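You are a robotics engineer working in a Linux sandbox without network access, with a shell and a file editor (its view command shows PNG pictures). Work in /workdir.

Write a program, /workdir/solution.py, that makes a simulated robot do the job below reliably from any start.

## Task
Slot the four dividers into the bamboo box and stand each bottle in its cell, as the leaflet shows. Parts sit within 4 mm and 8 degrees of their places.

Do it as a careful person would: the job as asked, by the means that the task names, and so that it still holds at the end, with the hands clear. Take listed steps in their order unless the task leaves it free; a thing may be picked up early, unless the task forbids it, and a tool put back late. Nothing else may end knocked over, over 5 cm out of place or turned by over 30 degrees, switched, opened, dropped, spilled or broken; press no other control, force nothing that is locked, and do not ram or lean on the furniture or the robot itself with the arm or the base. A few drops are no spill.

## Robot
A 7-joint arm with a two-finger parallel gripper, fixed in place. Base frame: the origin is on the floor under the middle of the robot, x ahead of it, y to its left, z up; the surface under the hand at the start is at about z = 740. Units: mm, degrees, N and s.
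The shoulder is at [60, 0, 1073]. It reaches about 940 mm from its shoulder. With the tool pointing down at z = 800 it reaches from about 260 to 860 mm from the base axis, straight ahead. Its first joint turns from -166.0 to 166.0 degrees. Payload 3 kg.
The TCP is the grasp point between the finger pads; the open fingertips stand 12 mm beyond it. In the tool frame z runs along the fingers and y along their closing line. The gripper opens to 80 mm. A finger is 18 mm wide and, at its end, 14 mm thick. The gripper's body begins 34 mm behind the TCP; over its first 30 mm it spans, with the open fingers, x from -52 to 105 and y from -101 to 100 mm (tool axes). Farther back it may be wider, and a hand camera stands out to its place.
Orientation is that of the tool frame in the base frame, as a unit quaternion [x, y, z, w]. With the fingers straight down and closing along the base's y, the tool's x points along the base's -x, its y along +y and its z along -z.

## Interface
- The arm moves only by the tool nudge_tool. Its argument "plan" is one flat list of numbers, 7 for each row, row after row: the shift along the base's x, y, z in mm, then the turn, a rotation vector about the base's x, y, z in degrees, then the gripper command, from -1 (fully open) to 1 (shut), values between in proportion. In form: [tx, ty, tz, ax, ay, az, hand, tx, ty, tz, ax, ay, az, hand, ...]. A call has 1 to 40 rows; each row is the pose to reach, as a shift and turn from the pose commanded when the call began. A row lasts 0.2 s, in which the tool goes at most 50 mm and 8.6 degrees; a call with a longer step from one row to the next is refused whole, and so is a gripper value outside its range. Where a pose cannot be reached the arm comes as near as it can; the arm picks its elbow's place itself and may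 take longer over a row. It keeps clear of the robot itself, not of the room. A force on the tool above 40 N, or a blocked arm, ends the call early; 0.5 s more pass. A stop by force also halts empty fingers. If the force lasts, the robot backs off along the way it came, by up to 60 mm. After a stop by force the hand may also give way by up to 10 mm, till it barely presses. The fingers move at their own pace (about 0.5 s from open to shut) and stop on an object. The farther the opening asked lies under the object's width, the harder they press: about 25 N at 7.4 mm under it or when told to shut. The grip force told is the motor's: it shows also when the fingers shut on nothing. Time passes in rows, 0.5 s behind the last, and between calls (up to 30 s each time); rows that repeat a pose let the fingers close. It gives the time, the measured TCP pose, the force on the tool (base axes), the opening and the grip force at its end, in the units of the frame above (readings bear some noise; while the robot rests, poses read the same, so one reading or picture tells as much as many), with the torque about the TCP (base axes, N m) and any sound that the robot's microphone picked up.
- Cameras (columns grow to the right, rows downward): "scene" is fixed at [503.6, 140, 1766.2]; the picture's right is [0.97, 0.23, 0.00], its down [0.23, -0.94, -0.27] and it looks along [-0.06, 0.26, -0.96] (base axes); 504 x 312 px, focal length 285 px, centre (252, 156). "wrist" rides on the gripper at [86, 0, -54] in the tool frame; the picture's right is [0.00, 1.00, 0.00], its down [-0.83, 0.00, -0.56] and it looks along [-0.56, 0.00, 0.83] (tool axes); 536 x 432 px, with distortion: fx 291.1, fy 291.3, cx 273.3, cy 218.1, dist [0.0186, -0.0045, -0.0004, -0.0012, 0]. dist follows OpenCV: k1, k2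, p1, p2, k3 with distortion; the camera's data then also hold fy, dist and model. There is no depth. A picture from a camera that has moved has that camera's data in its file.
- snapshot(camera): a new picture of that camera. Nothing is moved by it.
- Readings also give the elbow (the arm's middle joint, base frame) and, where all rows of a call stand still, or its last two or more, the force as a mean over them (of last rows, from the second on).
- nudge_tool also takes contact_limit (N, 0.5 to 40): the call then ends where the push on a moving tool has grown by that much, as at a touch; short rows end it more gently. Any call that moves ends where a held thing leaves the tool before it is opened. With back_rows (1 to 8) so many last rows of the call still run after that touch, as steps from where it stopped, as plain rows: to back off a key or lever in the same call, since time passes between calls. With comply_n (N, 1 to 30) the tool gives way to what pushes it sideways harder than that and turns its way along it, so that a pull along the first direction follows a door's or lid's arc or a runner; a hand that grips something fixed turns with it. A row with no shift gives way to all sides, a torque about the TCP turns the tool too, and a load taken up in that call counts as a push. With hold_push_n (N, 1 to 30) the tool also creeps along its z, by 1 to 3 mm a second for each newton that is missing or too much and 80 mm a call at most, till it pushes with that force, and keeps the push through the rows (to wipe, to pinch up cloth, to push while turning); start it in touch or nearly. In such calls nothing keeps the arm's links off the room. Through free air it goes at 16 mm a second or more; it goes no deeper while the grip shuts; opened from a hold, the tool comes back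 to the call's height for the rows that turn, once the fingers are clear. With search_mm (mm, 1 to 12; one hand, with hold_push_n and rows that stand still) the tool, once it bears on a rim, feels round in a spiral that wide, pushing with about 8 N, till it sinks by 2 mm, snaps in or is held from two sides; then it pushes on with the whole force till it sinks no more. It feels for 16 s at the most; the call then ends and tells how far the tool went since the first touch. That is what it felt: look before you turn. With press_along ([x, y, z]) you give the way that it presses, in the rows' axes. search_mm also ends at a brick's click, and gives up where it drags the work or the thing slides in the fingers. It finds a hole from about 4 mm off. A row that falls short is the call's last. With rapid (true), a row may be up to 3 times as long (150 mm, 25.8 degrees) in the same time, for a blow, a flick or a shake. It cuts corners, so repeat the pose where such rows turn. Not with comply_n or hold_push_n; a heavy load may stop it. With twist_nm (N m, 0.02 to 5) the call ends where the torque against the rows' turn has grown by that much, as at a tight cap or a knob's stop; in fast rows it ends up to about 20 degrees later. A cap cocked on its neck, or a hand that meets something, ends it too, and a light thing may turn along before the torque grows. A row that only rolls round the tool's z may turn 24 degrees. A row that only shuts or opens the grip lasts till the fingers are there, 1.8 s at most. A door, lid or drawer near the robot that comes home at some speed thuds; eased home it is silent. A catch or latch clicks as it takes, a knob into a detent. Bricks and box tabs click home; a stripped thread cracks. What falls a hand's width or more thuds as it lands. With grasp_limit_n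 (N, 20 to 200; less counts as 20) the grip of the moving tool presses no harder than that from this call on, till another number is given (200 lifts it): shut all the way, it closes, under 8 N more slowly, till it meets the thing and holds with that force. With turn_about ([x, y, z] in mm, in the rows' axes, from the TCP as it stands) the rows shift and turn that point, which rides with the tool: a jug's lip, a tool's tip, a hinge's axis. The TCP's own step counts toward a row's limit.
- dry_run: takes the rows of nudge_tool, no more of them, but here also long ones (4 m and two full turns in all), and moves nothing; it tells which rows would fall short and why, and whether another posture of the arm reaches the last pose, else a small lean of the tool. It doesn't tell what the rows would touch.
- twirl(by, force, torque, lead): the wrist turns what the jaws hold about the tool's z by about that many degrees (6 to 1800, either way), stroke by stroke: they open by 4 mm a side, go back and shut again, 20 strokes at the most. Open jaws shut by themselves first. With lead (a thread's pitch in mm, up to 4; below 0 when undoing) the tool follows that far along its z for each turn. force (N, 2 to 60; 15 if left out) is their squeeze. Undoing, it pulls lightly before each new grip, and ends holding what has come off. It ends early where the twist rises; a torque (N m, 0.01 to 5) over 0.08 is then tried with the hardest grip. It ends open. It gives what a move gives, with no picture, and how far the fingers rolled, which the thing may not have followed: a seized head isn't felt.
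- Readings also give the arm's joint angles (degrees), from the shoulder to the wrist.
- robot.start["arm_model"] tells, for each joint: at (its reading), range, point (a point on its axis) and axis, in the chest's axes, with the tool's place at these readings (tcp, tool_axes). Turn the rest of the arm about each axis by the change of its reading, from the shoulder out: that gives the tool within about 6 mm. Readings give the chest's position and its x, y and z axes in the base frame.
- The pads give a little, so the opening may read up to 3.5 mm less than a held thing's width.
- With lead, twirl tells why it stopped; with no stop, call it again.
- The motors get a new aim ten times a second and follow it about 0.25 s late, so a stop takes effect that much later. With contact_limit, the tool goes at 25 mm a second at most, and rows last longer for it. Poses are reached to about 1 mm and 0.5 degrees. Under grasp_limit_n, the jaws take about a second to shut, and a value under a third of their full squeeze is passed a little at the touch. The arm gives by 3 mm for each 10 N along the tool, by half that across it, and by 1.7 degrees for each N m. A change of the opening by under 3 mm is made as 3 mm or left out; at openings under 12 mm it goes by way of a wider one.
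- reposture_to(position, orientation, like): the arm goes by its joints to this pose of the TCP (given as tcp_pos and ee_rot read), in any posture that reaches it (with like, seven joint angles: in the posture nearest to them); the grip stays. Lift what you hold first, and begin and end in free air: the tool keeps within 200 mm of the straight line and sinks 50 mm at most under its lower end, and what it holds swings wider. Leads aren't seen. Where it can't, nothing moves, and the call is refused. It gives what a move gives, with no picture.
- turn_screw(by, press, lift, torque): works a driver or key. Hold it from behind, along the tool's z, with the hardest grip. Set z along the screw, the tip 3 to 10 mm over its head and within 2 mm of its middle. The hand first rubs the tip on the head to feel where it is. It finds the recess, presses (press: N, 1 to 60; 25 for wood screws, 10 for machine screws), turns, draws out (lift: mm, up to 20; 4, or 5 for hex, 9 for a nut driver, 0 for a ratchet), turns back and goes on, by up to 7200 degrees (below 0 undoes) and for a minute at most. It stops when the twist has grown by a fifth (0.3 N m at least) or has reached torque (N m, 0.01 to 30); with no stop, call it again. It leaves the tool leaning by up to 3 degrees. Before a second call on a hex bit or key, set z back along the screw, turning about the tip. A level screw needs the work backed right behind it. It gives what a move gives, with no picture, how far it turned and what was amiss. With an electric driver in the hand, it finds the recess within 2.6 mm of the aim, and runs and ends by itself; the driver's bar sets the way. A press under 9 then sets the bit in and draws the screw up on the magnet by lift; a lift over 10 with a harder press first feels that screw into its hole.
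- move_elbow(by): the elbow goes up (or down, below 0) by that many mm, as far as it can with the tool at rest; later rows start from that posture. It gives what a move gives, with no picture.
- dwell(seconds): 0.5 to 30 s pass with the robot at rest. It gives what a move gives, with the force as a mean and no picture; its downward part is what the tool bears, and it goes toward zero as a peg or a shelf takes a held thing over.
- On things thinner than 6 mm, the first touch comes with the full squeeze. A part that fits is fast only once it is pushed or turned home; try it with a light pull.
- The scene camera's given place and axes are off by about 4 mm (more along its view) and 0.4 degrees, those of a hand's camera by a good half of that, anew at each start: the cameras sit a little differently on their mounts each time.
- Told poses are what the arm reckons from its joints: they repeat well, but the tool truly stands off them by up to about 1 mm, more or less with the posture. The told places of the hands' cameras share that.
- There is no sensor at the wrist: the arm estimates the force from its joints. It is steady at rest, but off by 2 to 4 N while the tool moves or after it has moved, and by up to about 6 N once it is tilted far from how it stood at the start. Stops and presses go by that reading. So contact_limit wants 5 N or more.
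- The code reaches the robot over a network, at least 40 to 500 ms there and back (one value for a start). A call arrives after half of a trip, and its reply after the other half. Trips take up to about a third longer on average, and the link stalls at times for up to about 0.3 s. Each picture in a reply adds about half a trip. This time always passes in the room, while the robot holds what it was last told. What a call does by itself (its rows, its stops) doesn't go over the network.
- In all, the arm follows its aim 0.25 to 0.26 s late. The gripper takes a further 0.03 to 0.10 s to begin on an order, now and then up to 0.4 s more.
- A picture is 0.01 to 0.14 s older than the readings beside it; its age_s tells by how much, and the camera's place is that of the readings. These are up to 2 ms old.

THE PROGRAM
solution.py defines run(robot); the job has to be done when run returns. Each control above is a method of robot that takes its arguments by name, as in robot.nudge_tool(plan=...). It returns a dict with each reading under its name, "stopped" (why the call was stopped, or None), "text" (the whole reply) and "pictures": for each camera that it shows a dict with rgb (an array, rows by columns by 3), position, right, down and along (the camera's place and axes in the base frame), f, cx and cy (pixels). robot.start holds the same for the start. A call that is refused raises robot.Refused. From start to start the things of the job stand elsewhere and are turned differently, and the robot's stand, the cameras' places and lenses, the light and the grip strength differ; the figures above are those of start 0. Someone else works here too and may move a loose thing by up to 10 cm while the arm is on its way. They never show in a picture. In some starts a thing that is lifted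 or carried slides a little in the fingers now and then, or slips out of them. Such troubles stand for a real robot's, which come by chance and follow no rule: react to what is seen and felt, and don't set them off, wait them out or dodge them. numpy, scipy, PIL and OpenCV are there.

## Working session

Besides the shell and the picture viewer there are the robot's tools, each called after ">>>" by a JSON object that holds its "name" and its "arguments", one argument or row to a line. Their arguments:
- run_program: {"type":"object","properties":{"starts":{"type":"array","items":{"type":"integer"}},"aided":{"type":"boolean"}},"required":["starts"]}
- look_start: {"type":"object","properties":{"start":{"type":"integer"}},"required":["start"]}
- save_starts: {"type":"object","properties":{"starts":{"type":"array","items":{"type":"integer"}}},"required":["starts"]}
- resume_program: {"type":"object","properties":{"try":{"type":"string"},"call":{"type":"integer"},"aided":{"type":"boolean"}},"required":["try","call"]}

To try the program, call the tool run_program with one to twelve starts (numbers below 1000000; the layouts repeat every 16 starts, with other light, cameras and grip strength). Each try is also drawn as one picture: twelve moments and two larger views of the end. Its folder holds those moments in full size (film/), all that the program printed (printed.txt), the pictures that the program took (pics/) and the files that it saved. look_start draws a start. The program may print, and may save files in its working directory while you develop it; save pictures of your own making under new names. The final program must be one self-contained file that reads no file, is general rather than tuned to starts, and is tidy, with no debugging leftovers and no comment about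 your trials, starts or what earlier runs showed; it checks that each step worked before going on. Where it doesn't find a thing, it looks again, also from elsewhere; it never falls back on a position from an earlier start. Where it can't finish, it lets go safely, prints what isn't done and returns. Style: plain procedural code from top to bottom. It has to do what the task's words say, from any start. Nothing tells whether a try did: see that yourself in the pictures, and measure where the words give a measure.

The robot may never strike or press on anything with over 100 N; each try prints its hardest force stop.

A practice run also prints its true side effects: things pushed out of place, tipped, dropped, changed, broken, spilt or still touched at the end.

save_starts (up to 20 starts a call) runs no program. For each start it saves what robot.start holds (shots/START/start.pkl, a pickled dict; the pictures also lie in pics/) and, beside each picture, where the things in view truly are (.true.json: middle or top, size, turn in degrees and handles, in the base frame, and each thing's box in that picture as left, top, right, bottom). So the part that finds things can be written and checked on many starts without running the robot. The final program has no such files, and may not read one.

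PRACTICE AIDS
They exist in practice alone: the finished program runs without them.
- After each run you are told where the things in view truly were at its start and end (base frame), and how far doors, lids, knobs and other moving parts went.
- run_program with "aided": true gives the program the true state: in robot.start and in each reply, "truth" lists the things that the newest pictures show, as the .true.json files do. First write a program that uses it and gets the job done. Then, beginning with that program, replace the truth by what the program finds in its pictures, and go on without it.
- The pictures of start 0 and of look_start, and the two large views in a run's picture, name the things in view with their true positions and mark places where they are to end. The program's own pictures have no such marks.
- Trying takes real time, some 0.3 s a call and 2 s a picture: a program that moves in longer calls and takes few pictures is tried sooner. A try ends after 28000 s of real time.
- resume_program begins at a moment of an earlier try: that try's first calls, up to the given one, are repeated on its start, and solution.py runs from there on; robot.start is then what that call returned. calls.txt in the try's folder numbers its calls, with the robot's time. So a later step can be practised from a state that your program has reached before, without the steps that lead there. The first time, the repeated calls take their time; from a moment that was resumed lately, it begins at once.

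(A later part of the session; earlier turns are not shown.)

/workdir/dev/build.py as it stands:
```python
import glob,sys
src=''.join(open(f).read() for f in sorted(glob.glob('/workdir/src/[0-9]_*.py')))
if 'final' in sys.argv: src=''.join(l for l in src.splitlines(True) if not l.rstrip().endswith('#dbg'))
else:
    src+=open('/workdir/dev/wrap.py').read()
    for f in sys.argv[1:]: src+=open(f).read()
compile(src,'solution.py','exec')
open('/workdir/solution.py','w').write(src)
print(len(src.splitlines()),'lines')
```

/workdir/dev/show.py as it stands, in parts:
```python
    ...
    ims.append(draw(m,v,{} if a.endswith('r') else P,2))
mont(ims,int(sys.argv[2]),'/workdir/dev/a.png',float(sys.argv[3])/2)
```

```bash
cd /workdir/runs; for s in 34 37 39 42 43; do echo == $s; ls 020_start$s; ls 020_start$s/pics | wc -l; done; tail -40 020_start37/calls.txt | cut -c1-220; cat ../dev/wrap.py
```

```text
== 34
calls.txt
film
film.png
pics
printed.txt
solution.py
132
== 37
calls.txt
film
film.png
pics
printed.txt
solution.py
66
== 39
calls.txt
film
film.png
pics
printed.txt
solution.py
78
== 42
calls.txt
film
film.png
pics
printed.txt
solution.py
82
== 43
calls.txt
film
film.png
pics
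printed.txt
solution.py
40
62 140.9 s nudge_tool
63 143.3 s nudge_tool
64 143.5 s snapshot
65 145.2 s nudge_tool
66 147.2 s nudge_tool
67 148.9 s nudge_tool
68 153.5 s nudge_tool
69 153.7 s snapshot
70 156.4 s nudge_tool
71 156.7 s snapshot
72 161.3 s nudge_tool
73 162.3 s nudge_tool
74 162.5 s snapshot
75 168.5 s nudge_tool
76 168.8 s snapshot
77 170.6 s nudge_tool
78 172.6 s nudge_tool
79 173.7 s nudge_tool
80 175.7 s nudge_tool
81 177.6 s nudge_tool
82 178.6 s nudge_tool
83 179.7 s move_elbow
84 182.7 s nudge_tool
85 182.9 s snapshot
86 185.6 s nudge_tool
87 185.8 s snapshot
88 191.0 s nudge_tool
89 191.3 s snapshot
90 193.8 s nudge_tool
91 194.1 s snapshot
92 196.6 s nudge_tool
93 196.8 s snapshot
94 201.4 s nudge_tool
95 201.6 s snapshot
96 205.0 s nudge_tool
97 205.2 s snapshot
98 208.6 s nudge_tool
99 208.8 s snapshot
100 212.2 s nudge_tool
101 212.4 s snapshot


# ======== development wrapper
import pickle, time, copy
np.set_printoptions(precision=2, suppress=True, linewidth=220)
G = SimpleNamespace(truth={}, log=[], job=None, lines=[], calls=0, raw=None)
_NAMES = ['box','long divider','short divider 1','short divider 2','short divider 3','perfume','cleanser','foundation','sunscreen','cologne','hair oil','red polish','pink polish']
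def vec(p): return np.r_[p[:3, 3], turn_of(p)]
def dbg(*a):
    t = G.job.reading['time'] if G.job else 0
    G.lines.append(' '.join(str(x) for x in ('%.0f c%d p%d' % (t, G.calls, len(G.log) - 1), *a)))
def note_truth(th):
    if not th: return
    G.raw = th
    for t in th:
        cands = [n for n in _NAMES if n.split()[0] in t['name'] or (n.endswith('polish') and 'polish' in t['name'])]
        if not cands: continue
        if len(cands) > 1:
            if all(c in G.truth for c in cands):
                c = np.array(t['centre'])
                def d(n):
                    r = norm(np.array(G.truth[n]['centre']) - c)
                    if G.job and G.job.held == n: r = min(r, norm((G.job.hand @ G.job.in_hand)[:3, 3] + [0, 0, 30] - c))
                    return r
                cands = [min(cands, key=d)]
            else: cands = [c for c in cands if c not in G.truth]
        G.truth[cands[0]] = t
def err(name, pose):
    t = G.truth.get(name)
    if t is None or pose is None: return ''
    h = BOTTLES[name][4] / 2 if name in BOTTLES else 19 if name == 'box' else 23
    d = frame(yaw=-t['yaw'])[:3, :3] @ (carry(pose, (0, 0, h)) - t['centre'])
    y = wrap(heading(pose) - t['yaw'])
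    if name in BOTTLES: y = (y + 90) % 180 - 90
    return 'TRUE d=%s yaw=%.1f tilt=%s/%.1f' % (np.round(d, 1), y, t['tilt'], np.degrees(np.arccos(min(pose[2, 2], 1))))
class Proxy:
    def __init__(s, r): s.r = r; s.start = r.start; s.Refused = r.Refused
    def __getattr__(s, k):
        f = getattr(s.r, k)
        def g(**kw):
            G.calls += 1
            out = f(**kw)
            if k == 'snapshot':
                note_truth(out.get('truth')); G.pic = out['pictures'][kw['camera']]
            elif out.get('stopped') or 'thud' in out.get('text', '') or 'sound' in out.get('text', '').lower(): dbg('TEXT', out.get('tcp_pos'), out.get('force'), str(out.get('stopped'))[:50], [l for l in out['text'].splitlines() if 'thud' in l or 'sound' in l.lower() or 'heard' in l])
            return out
        return g
_look, _take, _run = look, take_reading, run
def take_reading(job, reading):
    G.job = job; _take(job, reading)
def look(job):
    v = _look(job)
    pic = dict(G.pic); pic['rgb'] = cv2.imencode('.png', pic['rgb'])[1]
    G.log.append(dict(pic=pic, camera=v['camera'], hand=v['hand'], opening=v['opening'], poses=dict(job.poses), held=job.held, placed=list(job.placed), truth=dict(G.truth), calls=G.calls))
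    return v
def run(robot):
    t0 = time.process_time()
    note_truth(robot.start.get('truth'))
    try: _run(Proxy(robot))
    except Exception:
        import traceback; print(traceback.format_exc()[-1500:])
    open('dbg.txt', 'w').write('\n'.join(G.lines) + '\n')
    pickle.dump(G.log, open('log.pkl', 'wb'))
    print('cpu %.0f, time %.0f, calls %d, pictures %d' % (time.process_time() - t0, G.job.reading['time'], G.calls, len(G.log)))
```

View /workdir/runs/020_start37/film.png

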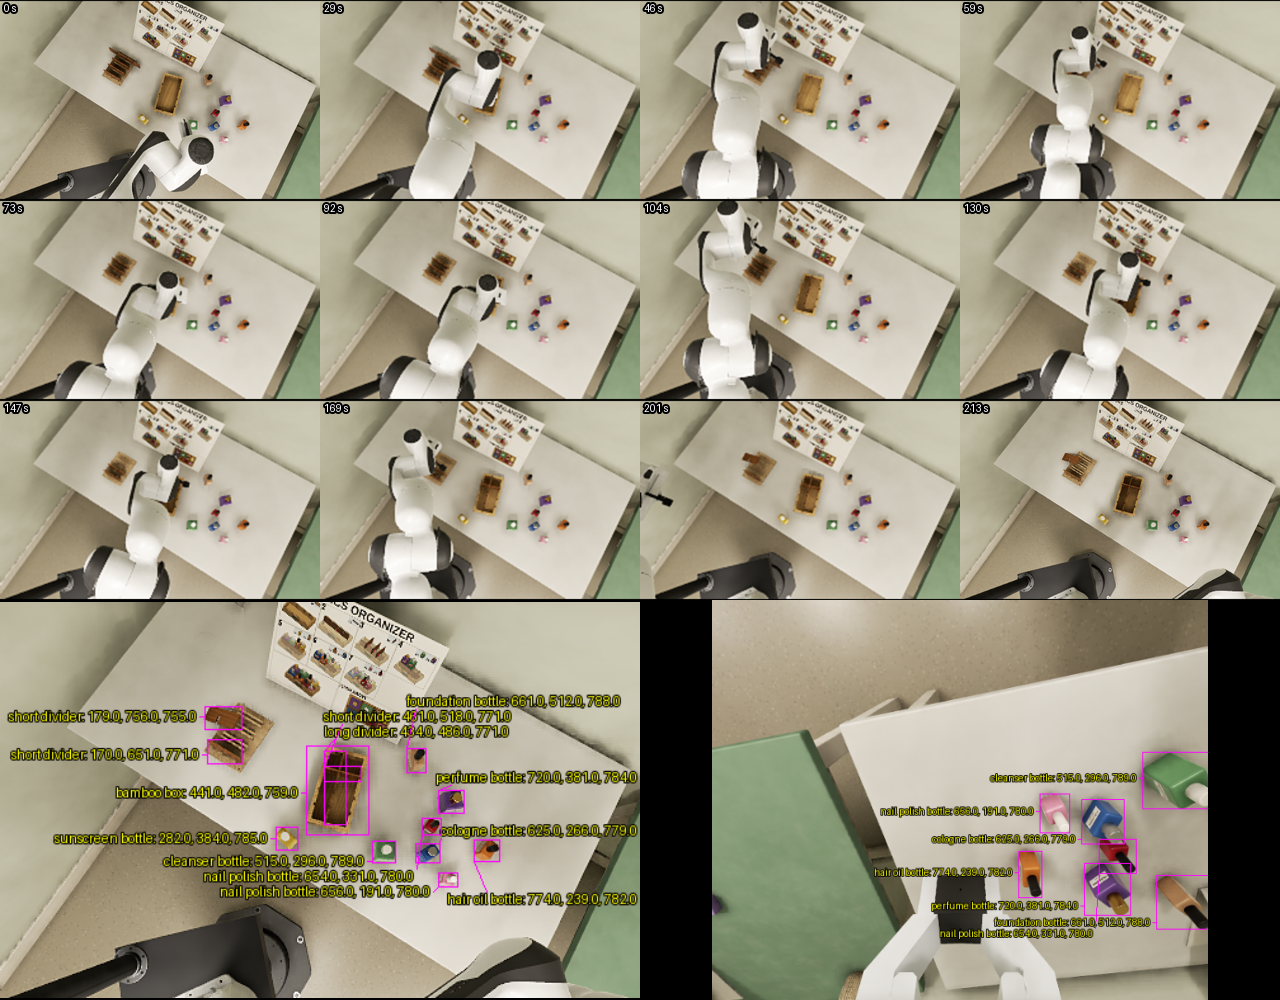

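```bash
cd /workdir/runs; cat ../dev/mont.py; for s in 34 39 42; do echo == $s; grep -n "" 020_start$s/calls.txt | tail -48 | awk '{printf "%s %s %s | ", $1,$2,$4} END{print ""}'; ls 020_start$s/pics | grep png | tail -22 | tr '\n' ' '; done; cat 020_start34/pics/$(ls 020_start34/pics | grep json | tail -1)
```

```text
import pickle, json, numpy as np, cv2
S=[];W=[]
for s in range(16):
    d=pickle.load(open(f'shots/{s}/start.pkl','rb'))
    sc=d['pictures']['scene']; w=d['pictures']['wrist']
    print(s,d['tcp_pos'],d['chest position'],d['arm_model']['point'][0],'scene',sc['position'],sc['along'],sc['f'],sc['rgb'].shape, w['f'],w['rgb'].shape,w['dist'])
    t=json.load(open(f'shots/{s}/pics/000_scene.true.json'))['things']
    for x in t: print('    ',x['name'],x['centre'],x['size'],x['yaw'],x['foot_top_z'])
    a=sc['rgb'].copy(); cv2.putText(a,str(s),(5,25),0,1,(255,0,0),2); S.append(a)
    a=w['rgb'].copy(); cv2.putText(a,str(s),(5,25),0,1,(255,0,0),2); W.append(a)
for n,L in (('S',S),('W',W)):
    m=np.vstack([np.hstack(L[i*4:i*4+4]) for i in range(4)])
    cv2.imwrite(f'dev/m{n}.png',m[:,:,::-1])
== 34
143:143 291.2 nudge_tool | 144:144 291.3 snapshot | 145:145 295.4 nudge_tool | 146:146 295.5 snapshot | 147:147 298.6 nudge_tool | 148:148 298.8 snapshot | 149:149 301.9 nudge_tool | 150:150 302.1 snapshot | 151:151 305.2 nudge_tool | 152:152 305.4 snapshot | 153:153 313.6 nudge_tool | 154:154 314.8 nudge_tool | 155:155 314.9 snapshot | 156:156 322.4 nudge_tool | 157:157 322.6 snapshot | 158:158 324.2 nudge_tool | 159:159 326.1 nudge_tool | 160:160 327.1 nudge_tool | 161:161 328.5 nudge_tool | 162:162 330.4 nudge_tool | 163:163 332.0 nudge_tool | 164:164 333.3 nudge_tool | 165:165 335.9 nudge_tool | 166:166 336.1 snapshot | 167:167 338.4 nudge_tool | 168:168 338.6 snapshot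 | 169:169 343.6 nudge_tool | 170:170 343.7 snapshot | 171:171 346.1 nudge_tool | 172:172 346.2 snapshot | 173:173 348.6 nudge_tool | 174:174 348.7 snapshot | 175:175 352.8 nudge_tool | 176:176 352.9 snapshot | 177:177 356.1 nudge_tool | 178:178 356.4 snapshot | 179:179 359.6 nudge_tool | 180:180 359.7 snapshot | 181:181 362.9 nudge_tool | 182:182 363.0 snapshot | 183:183 367.7 nudge_tool | 184:184 367.9 snapshot | 185:185 370.6 nudge_tool | 186:186 370.8 snapshot | 187:187 373.5 nudge_tool | 188:188 373.6 snapshot | 189:189 376.9 nudge_tool | 190:190 377.1 snapshot | 
171_wrist.png 173_wrist.png 175_wrist.png 177_wrist.png 179_wrist.png 182_wrist.png 184_wrist.png 187_wrist.png 190_wrist.png 199_wrist.png 201_wrist.png 204_wrist.png 206_wrist.png 208_wrist.png 210_wrist.png 212_wrist.png 214_wrist.png 217_wrist.png 219_wrist.png 221_wrist.png 223_wrist.png 225_wrist.png == 39
83:83 203.4 nudge_tool | 84:84 203.9 snapshot | 85:85 208.3 nudge_tool | 86:86 209.9 move_elbow | 87:87 211.5 nudge_tool | 88:88 212.1 snapshot | 89:89 218.5 nudge_tool | 90:90 219.0 snapshot | 91:91 221.1 nudge_tool | 92:92 223.3 nudge_tool | 93:93 224.7 nudge_tool | 94:94 227.2 nudge_tool | 95:95 229.3 nudge_tool | 96:96 231.2 nudge_tool | 97:97 232.7 nudge_tool | 98:98 235.7 nudge_tool | 99:99 236.2 snapshot | 100:100 239.1 nudge_tool | 101:101 239.7 snapshot | 102:102 243.9 nudge_tool | 103:103 245.5 nudge_tool | 104:104 246.0 snapshot | 105:105 252.3 nudge_tool | 106:106 252.8 snapshot | 107:107 255.0 nudge_tool | 108:108 257.3 nudge_tool | 109:109 258.7 nudge_tool | 110:110 260.9 nudge_tool | 111:111 262.9 nudge_tool | 112:112 264.5 nudge_tool | 113:113 267.5 nudge_tool | 114:114 268.0 snapshot | 115:115 270.9 nudge_tool | 116:116 271.4 snapshot | 117:117 277.0 nudge_tool | 118:118 277.5 snapshot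 | 119:119 280.4 nudge_tool | 120:120 280.8 snapshot | 121:121 283.7 nudge_tool | 122:122 284.2 snapshot | 123:123 288.8 nudge_tool | 124:124 289.3 snapshot | 125:125 293.0 nudge_tool | 126:126 293.5 snapshot | 127:127 297.1 nudge_tool | 128:128 297.6 snapshot | 129:129 301.2 nudge_tool | 130:130 301.8 snapshot | 
077_wrist.png 079_wrist.png 089_wrist.png 092_wrist.png 099_wrist.png 105_wrist.png 107_wrist.png 112_wrist.png 114_wrist.png 125_wrist.png 127_wrist.png 131_wrist.png 133_wrist.png 142_wrist.png 144_wrist.png 147_wrist.png 149_wrist.png 151_wrist.png 153_wrist.png 156_wrist.png 158_wrist.png 160_wrist.png == 42
103:103 228.7 nudge_tool | 104:104 229.6 nudge_tool | 105:105 229.9 snapshot | 106:106 235.9 nudge_tool | 107:107 236.1 snapshot | 108:108 237.9 nudge_tool | 109:109 239.9 nudge_tool | 110:110 241.1 nudge_tool | 111:111 243.0 nudge_tool | 112:112 244.8 nudge_tool | 113:113 245.8 nudge_tool | 114:114 250.3 nudge_tool | 115:115 251.7 move_elbow | 116:116 252.0 snapshot | 117:117 257.5 nudge_tool | 118:118 257.8 snapshot | 119:119 259.5 nudge_tool | 120:120 261.9 nudge_tool | 121:121 266.2 nudge_tool | 122:122 268.4 nudge_tool | 123:123 271.1 nudge_tool | 124:124 271.3 snapshot | 125:125 272.6 nudge_tool | 126:126 274.6 nudge_tool | 127:127 276.4 nudge_tool | 128:128 278.5 nudge_tool | 129:129 278.8 snapshot | 130:130 281.3 nudge_tool | 131:131 281.5 snapshot | 132:132 285.6 nudge_tool | 133:133 287.2 nudge_tool | 134:134 287.5 snapshot | 135:135 289.3 nudge_tool | 136:136 289.6 snapshot | 137:137 296.3 nudge_tool | 138:138 296.6 snapshot | 139:139 298.5 nudge_tool | 140:140 300.5 nudge_tool | 141:141 302.1 nudge_tool | 142:142 304.1 nudge_tool | 143:143 305.6 nudge_tool | 144:144 306.5 nudge_tool | 145:145 308.7 nudge_tool | 146:146 311.6 nudge_tool | 147:147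 313.1 move_elbow | 148:148 313.3 snapshot | 149:149 315.6 nudge_tool | 150:150 315.9 snapshot | 
086_wrist.png 092_wrist.png 094_wrist.png 097_wrist.png 100_wrist.png 109_wrist.png 113_wrist.png 120_wrist.png 125_wrist.png 128_wrist.png 131_wrist.png 133_wrist.png 144_wrist.png 146_wrist.png 153_wrist.png 158_wrist.png 161_wrist.png 164_wrist.png 166_wrist.png 169_wrist.png 180_wrist.png 182_wrist.png {"position": [-92.7, 300.5, 1192.4], "right": [-0.9644, 0.2644, -0.002], "down": [0.232, 0.8494, 0.4739], "along": [0.1269, 0.4567, -0.8806], "f": 291.1, "cx": 273.3, "cy": 218.1, "fy": 291.3, "dist": [0.0186, -0.0045, -0.0004, -0.0012, 0], "model": "radial", "age_s": 0.029}
```

```bash
cd /workdir; cat dev/lib.py dev/slips.py dev/drop_tail.py dev/mkresume.py dev/ev.sh
```

```text
import sys,pickle,time,glob,numpy as np,cv2
sys.path.insert(0,'/workdir/dev')
from m2 import mont
import types
def load(files=None):
    m=types.ModuleType('sol')
    src=''.join(open(f).read() for f in (files or sorted(glob.glob('/workdir/src/[0-9]_*.py'))))
    src=''.join(l for l in src.splitlines(True) if not l.rstrip().endswith('#dbg'))
    open('/tmp/sol_cat.py','w').write(src)
    exec(compile(src,'/tmp/sol_cat.py','exec'),m.__dict__)
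    return m
NAMES=['box','long divider','short divider 1','short divider 2','short divider 3','perfume','cleanser','foundation','sunscreen','cologne','hair oil','red polish','pink polish']
def hand_of(m,r):
    T=np.eye(4); T[:3,:3]=m.Rotation.from_quat(r['ee_rot']).as_matrix(); T[:3,3]=r['tcp_pos']; return T
def truth_of(m,th):
    th=[t for t in th if 'leaf' not in t['name'] and 'sheet' not in t['name']]
    return {n:m.frame(t['centre'][0],t['centre'][1],t['foot_top_z'][0],t['yaw']) for n,t in zip(NAMES,th)} if len(th)==13 else None
def draw(m,view,things,scale=2,img=None,others=True):
    im=np.clip(view['rgb']*200,0,255).astype(np.uint8)[...,::-1]
    im=cv2.resize(im,None,fx=scale,fy=scale,interpolation=cv2.INTER_CUBIC)
    for n,p in things.items():
        if n not in m.EDGES: continue
        oth={k:v for k,v in things.items() if k!=n and k!='full rack'} if others else {}
        l,_,_,o=m.visible_edges(view,n,p,oth)
        if len(l)==0: continue
        px=(m.project(view,m.carry(p,l))+0.5)*scale-0.5
        for q,oo in zip(px,o): cv2.circle(im,(int(round(q[0])),int(round(q[1]))),0 if scale<3 else 1,(0,255,0) if oo else (255,0,255),-1)
    return im
def told_of(m,p):
    T=np.eye(4); T[:3,:3]=m.Rotation.from_matrix(np.array([p['right'],p['down'],p['along']]).T).as_matrix(); T[:3,3]=p['position']; return T
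def log_views(m,n):
    st,L=pickle.load(open(f'/workdir/runs/007_start{n}/log.pkl','rb'))
    M=np.linalg.inv(hand_of(m,st))@told_of(m,st['pictures']['wrist'])
    V={}
    for t,r in L:
        p=r['pictures']['wrist']
        V.setdefault(t,[]).append({**m.make_view(p,told_of(m,p),told_of(m,p)@np.linalg.inv(M),80),'told':told_of(m,p)})
    return V,truth_of(m,st['truth']),st
STARTS=[1,3,4,5,7,9,10,11,13,14]
def run_log(m,d):
    L=pickle.load(open(glob.glob(f'/workdir/runs/{d}/log.pkl')[0],'rb'))
    return L
def view_of(m,e):
    p=dict(e['pic']); p['rgb']=cv2.imdecode(p['rgb'],cv2.IMREAD_COLOR)
    return m.make_view(p,e['camera'],e['hand'],e['opening'])
def true_pose(m,e,name):
    t=e['truth'][name]; h=t['size'][2]/2 if not t['tilt'] else (m.BOTTLES[name][4]/2 if name in m.BOTTLES else 23)
    return m.frame(t['centre'][0],t['centre'][1],t['centre'][2]-h,t['yaw'])
def vec(m,p): return np.r_[p[:3,3],m.turn_of(p)]
np.set_printoptions(precision=2,suppress=True,linewidth=200)
import glob,sys,re
for f in sorted(glob.glob('/workdir/runs/0*/dbg.txt')):
    if f.split('/')[3][:3] < sys.argv[1] or f.split('/')[3][:3] in ('013','014'): continue
    L=open(f).read().splitlines(); 
    for i,l in enumerate(L):
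        if 'TROUBLE' in l and 'slipped' in l:
            j=max(k for k in range(i) if ' shut ' in L[k]); seg=L[j:i]
            if any('FORCED' in x for x in seg): continue
            mv=[re.search(r'move \[(.*?)\]',x).group(1).split()[:3] for x in seg if ' move ' in x]
            tx=[x for x in seg if 'left the tool' in x and 'TEXT' in x]
            n=sum(' shut ' in x for x in L[:i])
            print(f.split('/')[3],l.split('TROUBLE ')[1].split(' it sl')[0],'| grasp#',n,'t',int(l.split()[0])-int(L[j].split()[0]),'moves',len(mv),' '.join(mv[-1]),'|',re.search(r'in row \d+',tx[0]).group(0) if tx else '', 'thud' if tx and 'thud' in tx[0] else '')

_nudge = nudge
DROPPED = []
def nudge(job, rows, **options):
    rng = getattr(G, 'rng', None) or np.random.default_rng(int(job.robot.start['pictures']['wrist']['rgb'].sum())); G.rng = rng
    if not hasattr(G, 'victims'): G.victims = list(rng.permutation(VICTIMS)[:NV]); print('victims', [str(v) for v in G.victims])
    if job.held in G.victims and job.held not in DROPPED and job.hand[2, 3] > TABLE + 110 and not options and norm(rows[-1][:3]) > 60 and (norm(rows[-1][:2]) > 60 or rng.random() < 0.4):
        DROPPED.append(job.held)
        k = int(rng.uniform(0.05, FAR) * len(rows))
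        plan = [float(v) for i, row in enumerate(rows[:k + 2]) for v in (*row, 1 if i < k else -0.3)]
        take_reading(job, job.robot.nudge_tool(plan=plan)); job.aim = job.hand
        dbg('FORCED DROP', job.held, job.hand[:3, 3], job.reading['width'])
        if job.reading['width'] < job.held_width + 3: take_reading(job, job.robot.nudge_tool(plan=[0.] * 6 + [-0.3]))
        rows = [np.zeros(6)]
    _nudge(job, rows, **options)
# mkresume.py run pic [lost names...]  -> /tmp/resume_tail.py
from lib import *
m=load(); L=run_log(m,sys.argv[1]); k=int(sys.argv[2]); e=L[k]
poses={n:p.round(6).tolist() for n,p in e['poses'].items()}
lost={}
for n in NAMES:
    if n not in poses or n==e['held']:
        for j in range(k,-1,-1):
            if n in L[j]['poses']: lost[n]=L[j]['poses'][n].round(6).tolist(); break
        poses.pop(n,None)
for a in sys.argv[3:]:
    n,x,y=a.split(','); lost[n]=m.frame(float(x),float(y),740).tolist(); poses.pop(n,None)
print('call',e['calls'],'lost',{n:np.round(np.array(p)[:3,3]) for n,p in lost.items()},'placed',len(e['placed']))
open('/tmp/resume_tail.py','w').write(f'''
def calibrate(job):
    job.poses = {{n: np.array(p) for n, p in {poses!r}.items()}}
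    job.lost = {{n: np.array(p) for n, p in {lost!r}.items()}}
    job.placed = {e['placed']!r}
    job.mount = np.array({(np.linalg.inv(e['hand'])@e['camera']).tolist()!r})
    job.known_table = [np.array(p) for p in {[p[:2,3].tolist() for p in L[6]['poses'].values()]!r}]
    G.truth = {e['truth']!r}
_run2 = run
def run(robot):
    s = dict(robot.dwell(seconds=0.5))
    s['pictures'] = {{c: robot.snapshot(camera=c)['pictures'][c] for c in ('wrist', 'scene')}}
    class R:
        start = s; Refused = robot.Refused
        def __getattr__(self, k): return getattr(robot, k)
    _run2(R())
''')
#!/bin/bash
# ev.sh run : events after trouble
for d in /workdir/runs/$1*; do echo "== $(basename $d)"; grep -E "FORCED|TROUBLE|gone|PLAN.*False|candidates|spot" $d/dbg.txt | awk '$3!="p2"' | sed 's/np.float64//g; s/ it slipped out of the fingers/ slip/' | cut -c1-${2:-135}; done
```

```bash
cd /workdir; python3 dev/build.py; cat > dev/pm.py <<'EOF'
# pm.py run idx... : montage of run pictures
import sys,glob,cv2,numpy as np
ims=[]
for a in sys.argv[1:]:
    r,ks=a.split(':')
    fs=sorted(glob.glob(f'/workdir/runs/{r}/pics/*wrist.png'))
    for k in ks.split(','):
        im=cv2.imread(fs[int(k)]); cv2.putText(im,r[-7:]+' '+fs[int(k)].split('/')[-1][:3],(5,20),0,0.6,(0,0,255),2); ims.append(im)
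while len(ims)%3: ims.append(np.zeros_like(ims[0]))
cv2.imwrite('/workdir/dev/a.png',np.vstack([np.hstack(ims[i:i+3]) for i in range(0,len(ims),3)]))
EOF
python3 dev/pm.py 020_start34:-14,-13,-12 020_start37:-10,-9,-8 020_start39:-10,-9,-8
```

```text
1427 lines
```

View /workdir/dev/a.png

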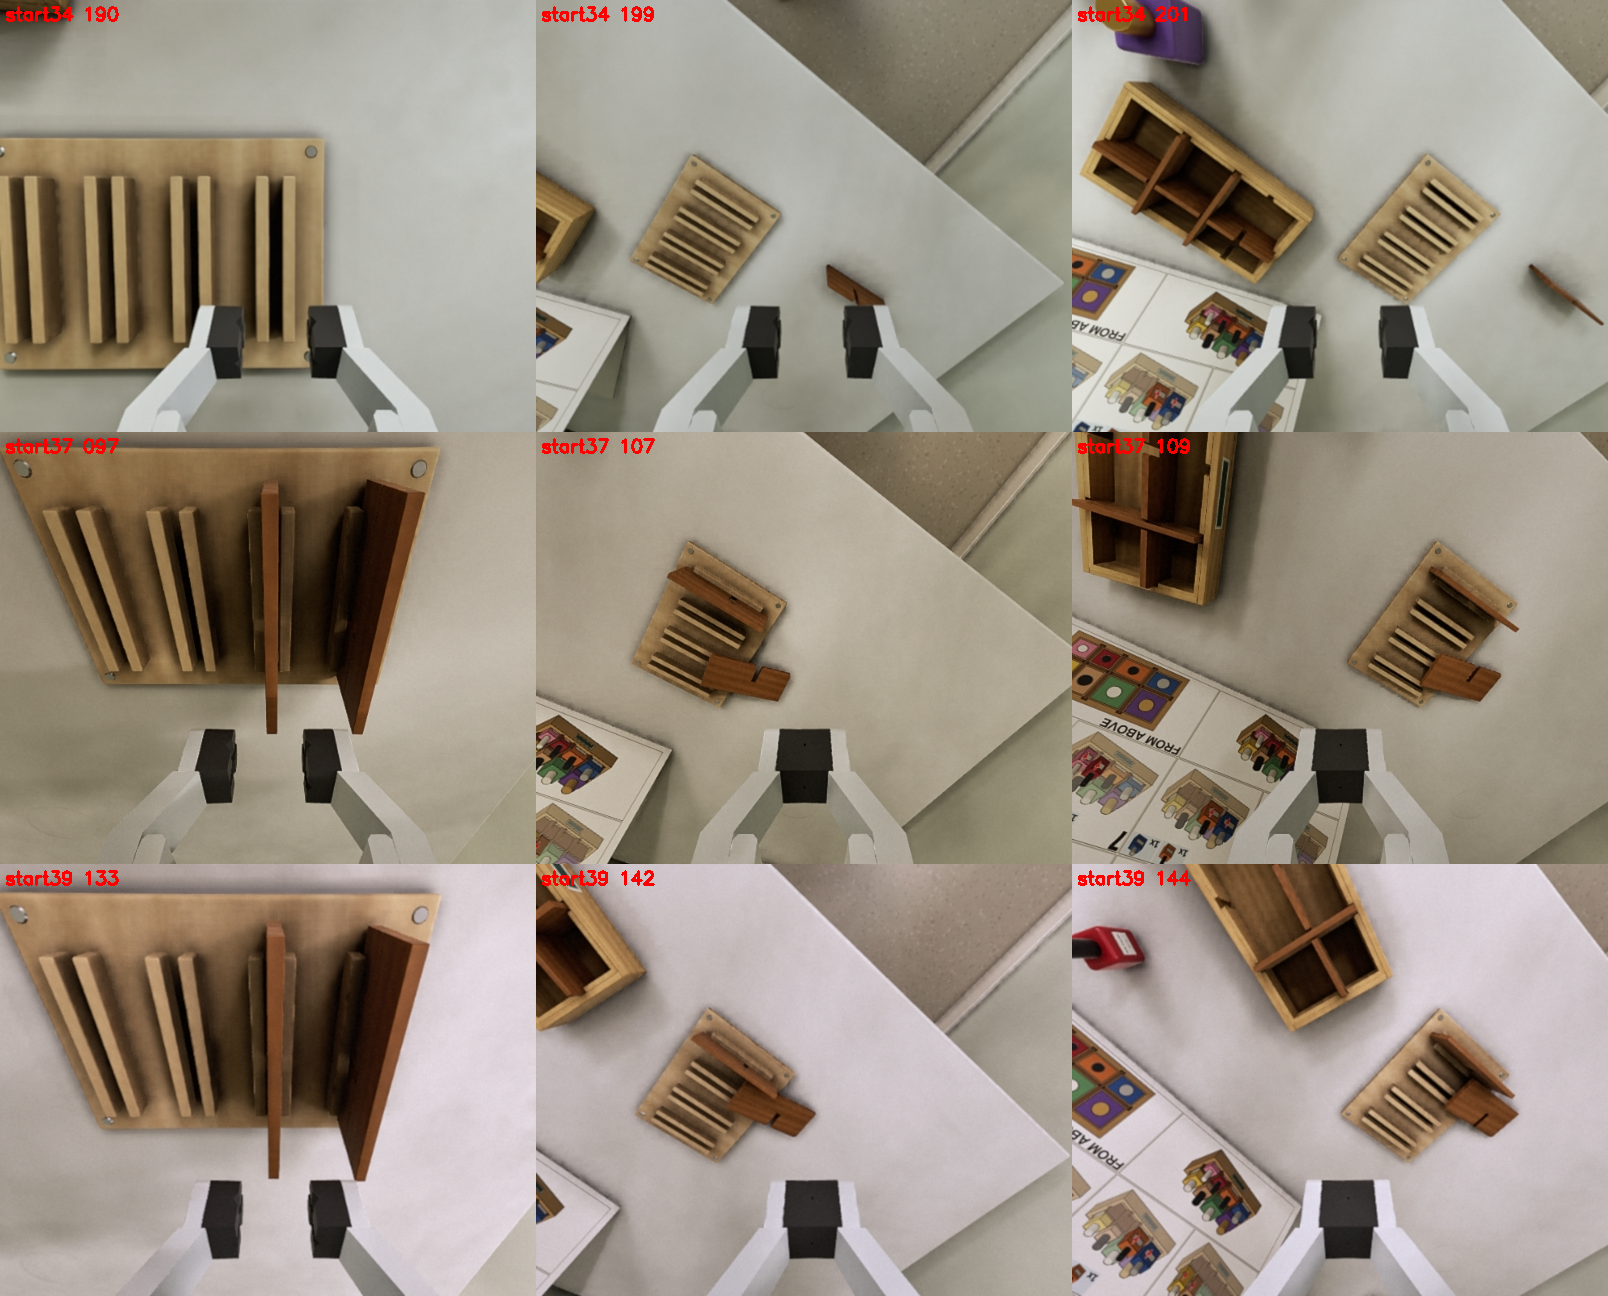

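>>> {"name": "run_program", "arguments": {
  "starts": [34,37,39,42,43],
  "aided": true
}}

```text
start 34: the program ran to its end; ended at 604 s after 329 calls; force stops 0; side effects: none; picture: runs/021_start34/film.png
truly, at the start (base frame, mm): bamboo box middle [408.0, 557.0, 759.0], turned 131.0 degrees; long divider middle [219.0, 700.0, 771.0], turned -45.0 degrees; short divider middle [191.0, 672.0, 771.0], turned -45.0 degrees; short divider middle [163.0, 643.0, 771.0], turned -45.0 degrees; short divider middle [134.0, 615.0, 771.0], turned -45.0 degrees; perfume bottle middle [390.0, 408.0, 784.0], turned -18.0 degrees; cleanser bottle middle [777.0, 368.0, 789.0], turned -27.0 degrees; foundation bottle middle [564.0, 127.0, 788.0], turned -136.0 degrees; sunscreen bottle middle [424.0, 328.0, 785.0], turned 98.0 degrees; cologne bottle middle [482.0, 279.0, 779.0], turned -76.0 degrees; hair oil bottle middle [654.0, 384.0, 782.0], turned -87.0 degrees; nail polish bottle middle [324.0, 316.0, 780.0], turned -24.0 degrees; nail polish bottle middle [458.0, 169.0, 780.0], turned 159.0 degrees
truly, at the end (base frame, mm): bamboo box middle [407.0, 560.0, 759.0], turned 131.0 degrees; long divider middle [413.0, 566.0, 771.0], turned 131.0 degrees; short divider middle [434.0, 530.0, 771.0], turned -139.0 degrees; short divider middle [396.0, 572.0, 771.0], turned -139.0 degrees; short divider middle [369.0, 603.0, 771.0], turned -139.0 degrees; perfume bottle middle [438.0, 495.0, 792.0], turned -48.0 degrees; cleanser bottle middle [401.0, 538.0, 797.0], turned -49.0 degrees; foundation bottle middle [367.0, 574.0, 796.0], turned -139.0 degrees; sunscreen bottle middle [341.0, 604.0, 793.0], turned 42.0 degrees; cologne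 bottle middle [474.0, 527.0, 787.0], turned -48.0 degrees; hair oil bottle middle [437.0, 570.0, 790.0], turned -49.0 degrees; nail polish bottle middle [404.0, 605.0, 788.0], turned 132.0 degrees; nail polish bottle middle [377.0, 638.0, 788.0], turned 132.0 degrees; leaflet middle [545.0, 741.0, 873.0], turned -30.0 degrees
Not done: nothing
cpu 41, time 604, calls 329, pictures 84

start 37: the program ran to its end; ended at 732 s after 338 calls; force stops 0; side effects: none; picture: runs/021_start37/film.png
truly, at the start (base frame, mm): bamboo box middle [442.0, 483.0, 759.0], turned -119.0 degrees; long divider middle [254.0, 735.0, 771.0], turned -45.0 degrees; short divider middle [226.0, 707.0, 771.0], turned -45.0 degrees; short divider middle [198.0, 679.0, 771.0], turned -45.0 degrees; short divider middle [170.0, 651.0, 771.0], turned -45.0 degrees; perfume bottle middle [720.0, 381.0, 784.0], turned 174.0 degrees; cleanser bottle middle [515.0, 296.0, 789.0], turned -107.0 degrees; foundation bottle middle [661.0, 512.0, 788.0], turned 87.0 degrees; sunscreen bottle middle [282.0, 384.0, 785.0], turned 124.0 degrees; cologne bottle middle [625.0, 266.0, 779.0], turned 18.0 degrees; hair oil bottle middle [774.0, 239.0, 782.0], turned -140.0 degrees; nail polish bottle middle [654.0, 331.0, 780.0], turned 131.0 degrees; nail polish bottle middle [656.0, 191.0, 780.0], turned -121.0 degrees
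truly, at the end (base frame, mm): bamboo box middle [441.0, 481.0, 759.0], turned -119.0 degrees; long divider middle [434.0, 485.0, 771.0], turned -119.0 degrees; short divider middle [461.0, 517.0, 771.0], turned -29.0 degrees; short divider middle [434.0, 467.0, 771.0], turned -29.0 degrees; short divider middle [414.0, 432.0, 771.0], turned -29.0 degrees; perfume bottle middle [492.0, 533.0, 792.0], turned 61.0 degrees; cleanser bottle middle [465.0, 483.0, 797.0], turned -119.0 degrees; foundation bottle middle [442.0, 441.0, 796.0], turned 152.0 degrees; sunscreen bottle middle [422.0, 404.0, 793.0], turned 150.0 degrees; cologne bottle middle [449.0, 555.0, 787.0], turned 62.0 degrees; hair oil bottle middle [845.0, 295.0, 763.0], turned 21.0 degrees; nail polish bottle middle [380.0, 340.0, 780.0], turned 137.0 degrees; nail polish bottle middle [656.0, 191.0, 780.0], turned -121.0 degrees
perfume: it slipped out of the fingers
hair oil: it slipped out of the fingers
Stopped: no grasp serves for the hair oil
Not done: hair oil, red polish, pink polish
cpu 131, time 731, calls 338, pictures 81

start 39: the program ran to its end; ended at 731 s after 317 calls; force stops 0; side effects: none; picture: runs/021_start39/film.png
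truly, at the start (base frame, mm): bamboo box middle [272.0, 547.0, 759.0], turned -67.0 degrees; long divider middle [184.0, 806.0, 771.0], turned -45.0 degrees; short divider middle [155.0, 778.0, 771.0], turned -45.0 degrees; short divider middle [127.0, 750.0, 771.0], turned -45.0 degrees; short divider middle [99.0, 721.0, 771.0], turned -45.0 degrees; perfume bottle middle [743.0, 523.0, 784.0], turned -161.0 degrees; cleanser bottle middle [542.0, 497.0, 789.0], turned 34.0 degrees; foundation bottle middle [629.0, 407.0, 788.0], turned 79.0 degrees; sunscreen bottle middle [394.0, 287.0, 785.0], turned -47.0 degrees; cologne bottle middle [491.0, 329.0, 779.0], turned 16.0 degrees; hair oil bottle middle [396.0, 401.0, 782.0], turned -53.0 degrees; nail polish bottle middle [438.0, 576.0, 780.0], turned -78.0 degrees; nail polish bottle middle [493.0, 420.0, 780.0], turned 45.0 degrees
truly, at the end (base frame, mm): bamboo box middle [272.0, 545.0, 759.0], turned -67.0 degrees; long divider middle [265.0, 541.0, 771.0], turned -67.0 degrees; short divider middle [255.0, 582.0, 771.0], turned 23.0 degrees; short divider middle [278.0, 530.0, 771.0], turned 24.0 degrees; short divider middle [294.0, 493.0, 771.0], turned 23.0 degrees; perfume bottle middle [264.0, 616.0, 792.0], turned -66.0 degrees; cleanser bottle middle [285.0, 565.0, 797.0], turned 114.0 degrees; foundation bottle middle [305.0, 520.0, 796.0], turned 24.0 degrees; sunscreen bottle middle [320.0, 483.0, 793.0], turned 23.0 degrees; cologne bottle middle [219.0, 598.0, 787.0], turned 114.0 degrees; hair oil bottle middle [240.0, 544.0, 790.0], turned 114.0 degrees; nail polish bottle middle [545.0, 544.0, 755.0], turned 103.0 degrees; nail polish bottle middle [493.0, 420.0, 780.0], turned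 45.0 degrees; leaflet middle [512.0, 810.0, 873.0], turned -57.0 degrees
red polish: it slipped out of the fingers
red polish: it slipped out of the fingers
Stopped: no grasp serves for the red polish
Not done: red polish, pink polish
cpu 91, time 730, calls 317, pictures 78

start 42: the program ran to its end; ended at 676 s after 340 calls; force stops 0; side effects: none; picture: runs/021_start42/film.png
truly, at the start (base frame, mm): bamboo box middle [286.0, 556.0, 759.0], turned 121.0 degrees; long divider middle [219.0, 771.0, 771.0], turned -45.0 degrees; short divider middle [191.0, 742.0, 771.0], turned -45.0 degrees; short divider middle [163.0, 714.0, 771.0], turned -45.0 degrees; short divider middle [134.0, 686.0, 771.0], turned -45.0 degrees; perfume bottle middle [764.0, 498.0, 784.0], turned 33.0 degrees; cleanser bottle middle [463.0, 401.0, 789.0], turned 19.0 degrees; foundation bottle middle [523.0, 245.0, 788.0], turned 136.0 degrees; sunscreen bottle middle [355.0, 657.0, 785.0], turned 141.0 degrees; cologne bottle middle [576.0, 144.0, 779.0], turned 3.0 degrees; hair oil bottle middle [654.0, 359.0, 782.0], turned -61.0 degrees; nail polish bottle middle [477.0, 593.0, 780.0], turned 101.0 degrees; nail polish bottle middle [629.0, 226.0, 780.0], turned 45.0 degrees
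truly, at the end (base frame, mm): bamboo box middle [287.0, 555.0, 759.0], turned 121.0 degrees; long divider middle [294.0, 559.0, 771.0], turned 121.0 degrees; short divider middle [308.0, 520.0, 771.0], turned -149.0 degrees; short divider middle [279.0, 569.0, 771.0], turned -149.0 degrees; short divider middle [258.0, 604.0, 771.0], turned -149.0 degrees; perfume bottle middle [304.0, 484.0, 792.0], turned 120.0 degrees; cleanser bottle middle [276.0, 533.0, 797.0], turned 120.0 degrees; foundation bottle middle [251.0, 575.0, 796.0], turned -150.0 degrees; sunscreen bottle middle [230.0, 610.0, 793.0], turned -150.0 degrees; cologne bottle middle [348.0, 509.0, 787.0], turned 120.0 degrees; hair oil bottle middle [318.0, 558.0, 790.0], turned -60.0 degrees; nail polish bottle middle [292.0, 600.0, 788.0], turned -59.0 degrees; nail polish bottle middle [273.0, 636.0, 788.0], turned -60.0 degrees
Not done: nothing
cpu 39, time 676, calls 340, pictures 84

start 43: the program ran to its end; ended at 134 s after 44 calls; force stops 0; side effects: none; picture: runs/021_start43/film.png
truly, at the start (base frame, mm): bamboo box middle [561.0, 358.0, 759.0], turned 96.0 degrees; long divider middle [550.0, 590.0, 771.0], turned -90.0 degrees; short divider middle [510.0, 590.0, 771.0], turned -90.0 degrees; short divider middle [470.0, 590.0, 771.0], turned -90.0 degrees; short divider middle [430.0, 590.0, 771.0], turned -90.0 degrees; perfume bottle middle [351.0, 163.0, 784.0], turned 179.0 degrees; cleanser bottle middle [652.0, -160.0, 789.0], turned -86.0 degrees; foundation bottle middle [491.0, -100.0, 788.0], turned -108.0 degrees; sunscreen bottle middle [483.0, 122.0, 785.0], turned -143.0 degrees; cologne bottle middle [574.0, 177.0, 779.0],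 turned -155.0 degrees; hair oil bottle middle [390.0, 33.0, 782.0], turned 25.0 degrees; nail polish bottle middle [349.0, -46.0, 780.0], turned 104.0 degrees; nail polish bottle middle [404.0, 346.0, 780.0], turned 29.0 degrees
truly, at the end (base frame, mm): bamboo box middle [561.0, 358.0, 759.0], turned 96.0 degrees; long divider middle [550.0, 590.0, 771.0], turned -90.0 degrees; short divider middle [510.0, 590.0, 771.0], turned -90.0 degrees; short divider middle [470.0, 590.0, 771.0], turned -90.0 degrees; short divider middle [430.0, 590.0, 771.0], turned -90.0 degrees; perfume bottle middle [351.0, 163.0, 784.0], turned 179.0 degrees; cleanser bottle middle [652.0, -160.0, 789.0], turned -86.0 degrees; foundation bottle middle [491.0, -100.0, 788.0], turned -108.0 degrees; sunscreen bottle middle [483.0, 122.0, 785.0], turned -143.0 degrees; cologne bottle middle [574.0, 177.0, 779.0], turned -155.0 degrees; hair oil bottle middle [390.0, 33.0, 782.0], turned 25.0 degrees; nail polish bottle middle [349.0, -46.0, 780.0], turned 104.0 degrees; nail polish bottle middle [404.0, 346.0, 780.0], turned 29.0 degrees; leaflet middle [798.0, 246.0, 873.0], turned -80.0 degrees
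Stopped: the views of the box do not agree
Not done: long divider, short divider 1, short divider 2, short divider 3, perfume, cleanser, foundation, sunscreen, cologne, hair oil, red polish, pink polish
cpu 42, time 134, calls 44, pictures 18
```

```bash
cd /workdir; python3 dev/slips.py 009; dev/ev.sh 021_start37; dev/ev.sh 021_start39; grep calibrate runs/021_start43/dbg.txt; grep spot runs/021_start43/dbg.txt | head -12
```

```text
011_start10 short divider 1 | grasp# 3 t 2 moves 1 0. 0. 35. | in row 6 
011_start13 cologne | grasp# 9 t 3 moves 2 0. 0. 106.1 | in row 4 thud
011_start6 short divider 1 | grasp# 2 t 1 moves 1 0. 0. 35. | in row 5 
011_start7 short divider 1 | grasp# 2 t 2 moves 1 0. 0. 35. | in row 6 
012_start21 pink polish | grasp# 12 t 2 moves 1 0. 0. 35. | in row 6 
012_start21 pink polish | grasp# 13 t 5 moves 3 -277.1 237.4 0. | in row 9 thud
012_start29 foundation | grasp# 7 t 2 moves 1 0. 0. 35. | in row 6 
012_start29 foundation | grasp# 8 t 2 moves 1 0. 0. 35. | in row 6 
015_start17 short divider 2 | grasp# 3 t 1 moves 1 0. 0. 35. | in row 6 
015_start17 cleanser | grasp# 8 t 4 moves 2 0. 0. 85.9 | in row 3 
015_start28 perfume | grasp# 6 t 2 moves 1 0. 0. 35. | in row 6 
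015_start28 foundation | grasp# 10 t 2 moves 1 0. 0. 35. | in row 6 
015_start28 sunscreen | grasp# 13 t 1 moves 1 0. 0. 35. | in row 5 
015_start28 cologne | grasp# 20 t 1 moves 1 0. 0. 35. | in row 6 
017_start18 pink polish | grasp# 15 t 1 moves 1 0. 0. 35. | in row 6 
017_start18 pink polish | grasp# 19 t 5 moves 3 3. 290.9 -0.2 | in row 9 thud
017_start27 red polish | grasp# 15 t 3 moves 1 0. 0. 35. | in row 6 
019_start21 long divider | grasp# 1 t 4 moves 2 0. 0. 127.9 | in row 5 
021_start37 perfume | grasp# 5 t 4 moves 2 0. 0. 96.1 | in row 4 
021_start37 hair oil | grasp# 14 t 3 moves 2 0. 0. 100.2 | in row 4 thud
021_start39 red polish | grasp# 11 t 2 moves 1 0. 0. 35. | in row 6 
021_start39 red polish | grasp# 12 t 8 moves 4 55.3 42.8 -0.1 | in row 3 thud
== 021_start37
287 c137 p35 TROUBLE perfume slip
294 c143 p37 candidates [0.27, 0.0, 0.5, 0.62, 0.55]
294 c143 p37 spot perfume 0.62 TRUE d=[0.  0.8 0.4] yaw=0.4 tilt=90/90.0
294 c143 p37 PLAN cologne cost 0 False tilts [0, 0] [260. 500. 740.] [537.  35.  21.] [454.  26.   7.]
360 c159 p40 PLAN red polish cost 0 False tilts [0, 0] [380. 340. 740.] [592.  41.   4.] [383.  20.   7.]
414 c175 p43 PLAN perfume cost 36 False tilts [90, 0] [660. 360. 740.] [609.   3. 126.] [611.  17.  82.]
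721 c332 p78 TROUBLE hair oil slip
731 c338 p80 candidates [0.32, 0.0, 0.11, 0.58, 0.53]
731 c338 p80 spot hair oil 0.58 TRUE d=[1.2 0.5 0.2] yaw=0.8 tilt=90/90.0
== 021_start39
662 c294 p71 TROUBLE red polish slip
674 c301 p73 candidates [0.15, 0.0, 0.5, 0.58, 0.6]
674 c301 p73 spot red polish 0.6 TRUE d=[-0.1  1.4  1.2] yaw=0.9 tilt=90/92.3
674 c301 p73 PLAN red polish cost 11 False tilts [92, 90] [564. 476. 755.] [550.  29.  10.] [620.  40.  52.]
721 c312 p75 TROUBLE red polish slip
730 c317 p77 candidates [0.23, 0.0, 0.55, 0.67, 0.71]
730 c317 p77 spot red polish 0.71 TRUE d=[0.8 0.3 0.2] yaw=-0.6 tilt=90/91.4
41 c14 p5 calibrate [np.float64(0.72), np.float64(0.66)] [0.33 0.95 0.67] [-3.77 -6.41  0.55 -0.91  0.16  0.62] TRUE d=[-5.4 -4.8  0. ] yaw=-0.6 tilt=0/0.0
88 c29 p11 calibrate [np.float64(0.79), np.float64(0.63)] [0.63 0.96 0.69] [-1.64 -2.53  1.76 -0.45  0.26  0.43] TRUE d=[-2.8 -3.   0. ] yaw=-0.5 tilt=0/0.0
134 c44 p17 calibrate [np.float64(0.68), np.float64(0.63)] [0.44 0.93 0.64] [-4.44 -6.42  0.95 -0.97  0.32  0.62] TRUE d=[-4.8 -4.8  0. ] yaw=-0.6 tilt=0/0.0
12 c7 p2 spot leaflet 0.52 
12 c7 p2 spot rack 0.34 
12 c7 p2 spot box 0.58 TRUE d=[-3.7 -1.   0. ] yaw=0.1 tilt=0/0.0
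12 c7 p2 spot perfume 0.39 TRUE d=[-0.1  3.9  0. ] yaw=0.0 tilt=0/0.0
12 c7 p2 spot cleanser 0.66 TRUE d=[ 5.4 -0.4 -0. ] yaw=-0.9 tilt=0/0.0
12 c7 p2 spot foundation 0.47 TRUE d=[ 5.6  3.6 -0. ] yaw=0.0 tilt=0/0.0
12 c7 p2 spot sunscreen 0.32 TRUE d=[ 2.   3.7 -0. ] yaw=6.9 tilt=0/0.0
12 c7 p2 spot cologne 0.38 TRUE d=[1.9 3.4 0. ] yaw=-1.8 tilt=0/0.0
12 c7 p2 spot hair oil 0.37 TRUE d=[-2.1 -3.7  0. ] yaw=-1.2 tilt=0/0.0
12 c7 p2 spot red polish 0.66 TRUE d=[-3.9  5.1  0. ] yaw=-89.1 tilt=0/0.0
12 c7 p2 spot pink polish 0.61 TRUE d=[-2.4 -4.1  0. ] yaw=1.8 tilt=0/0.0
57 c21 p8 spot leaflet 0.51 
```

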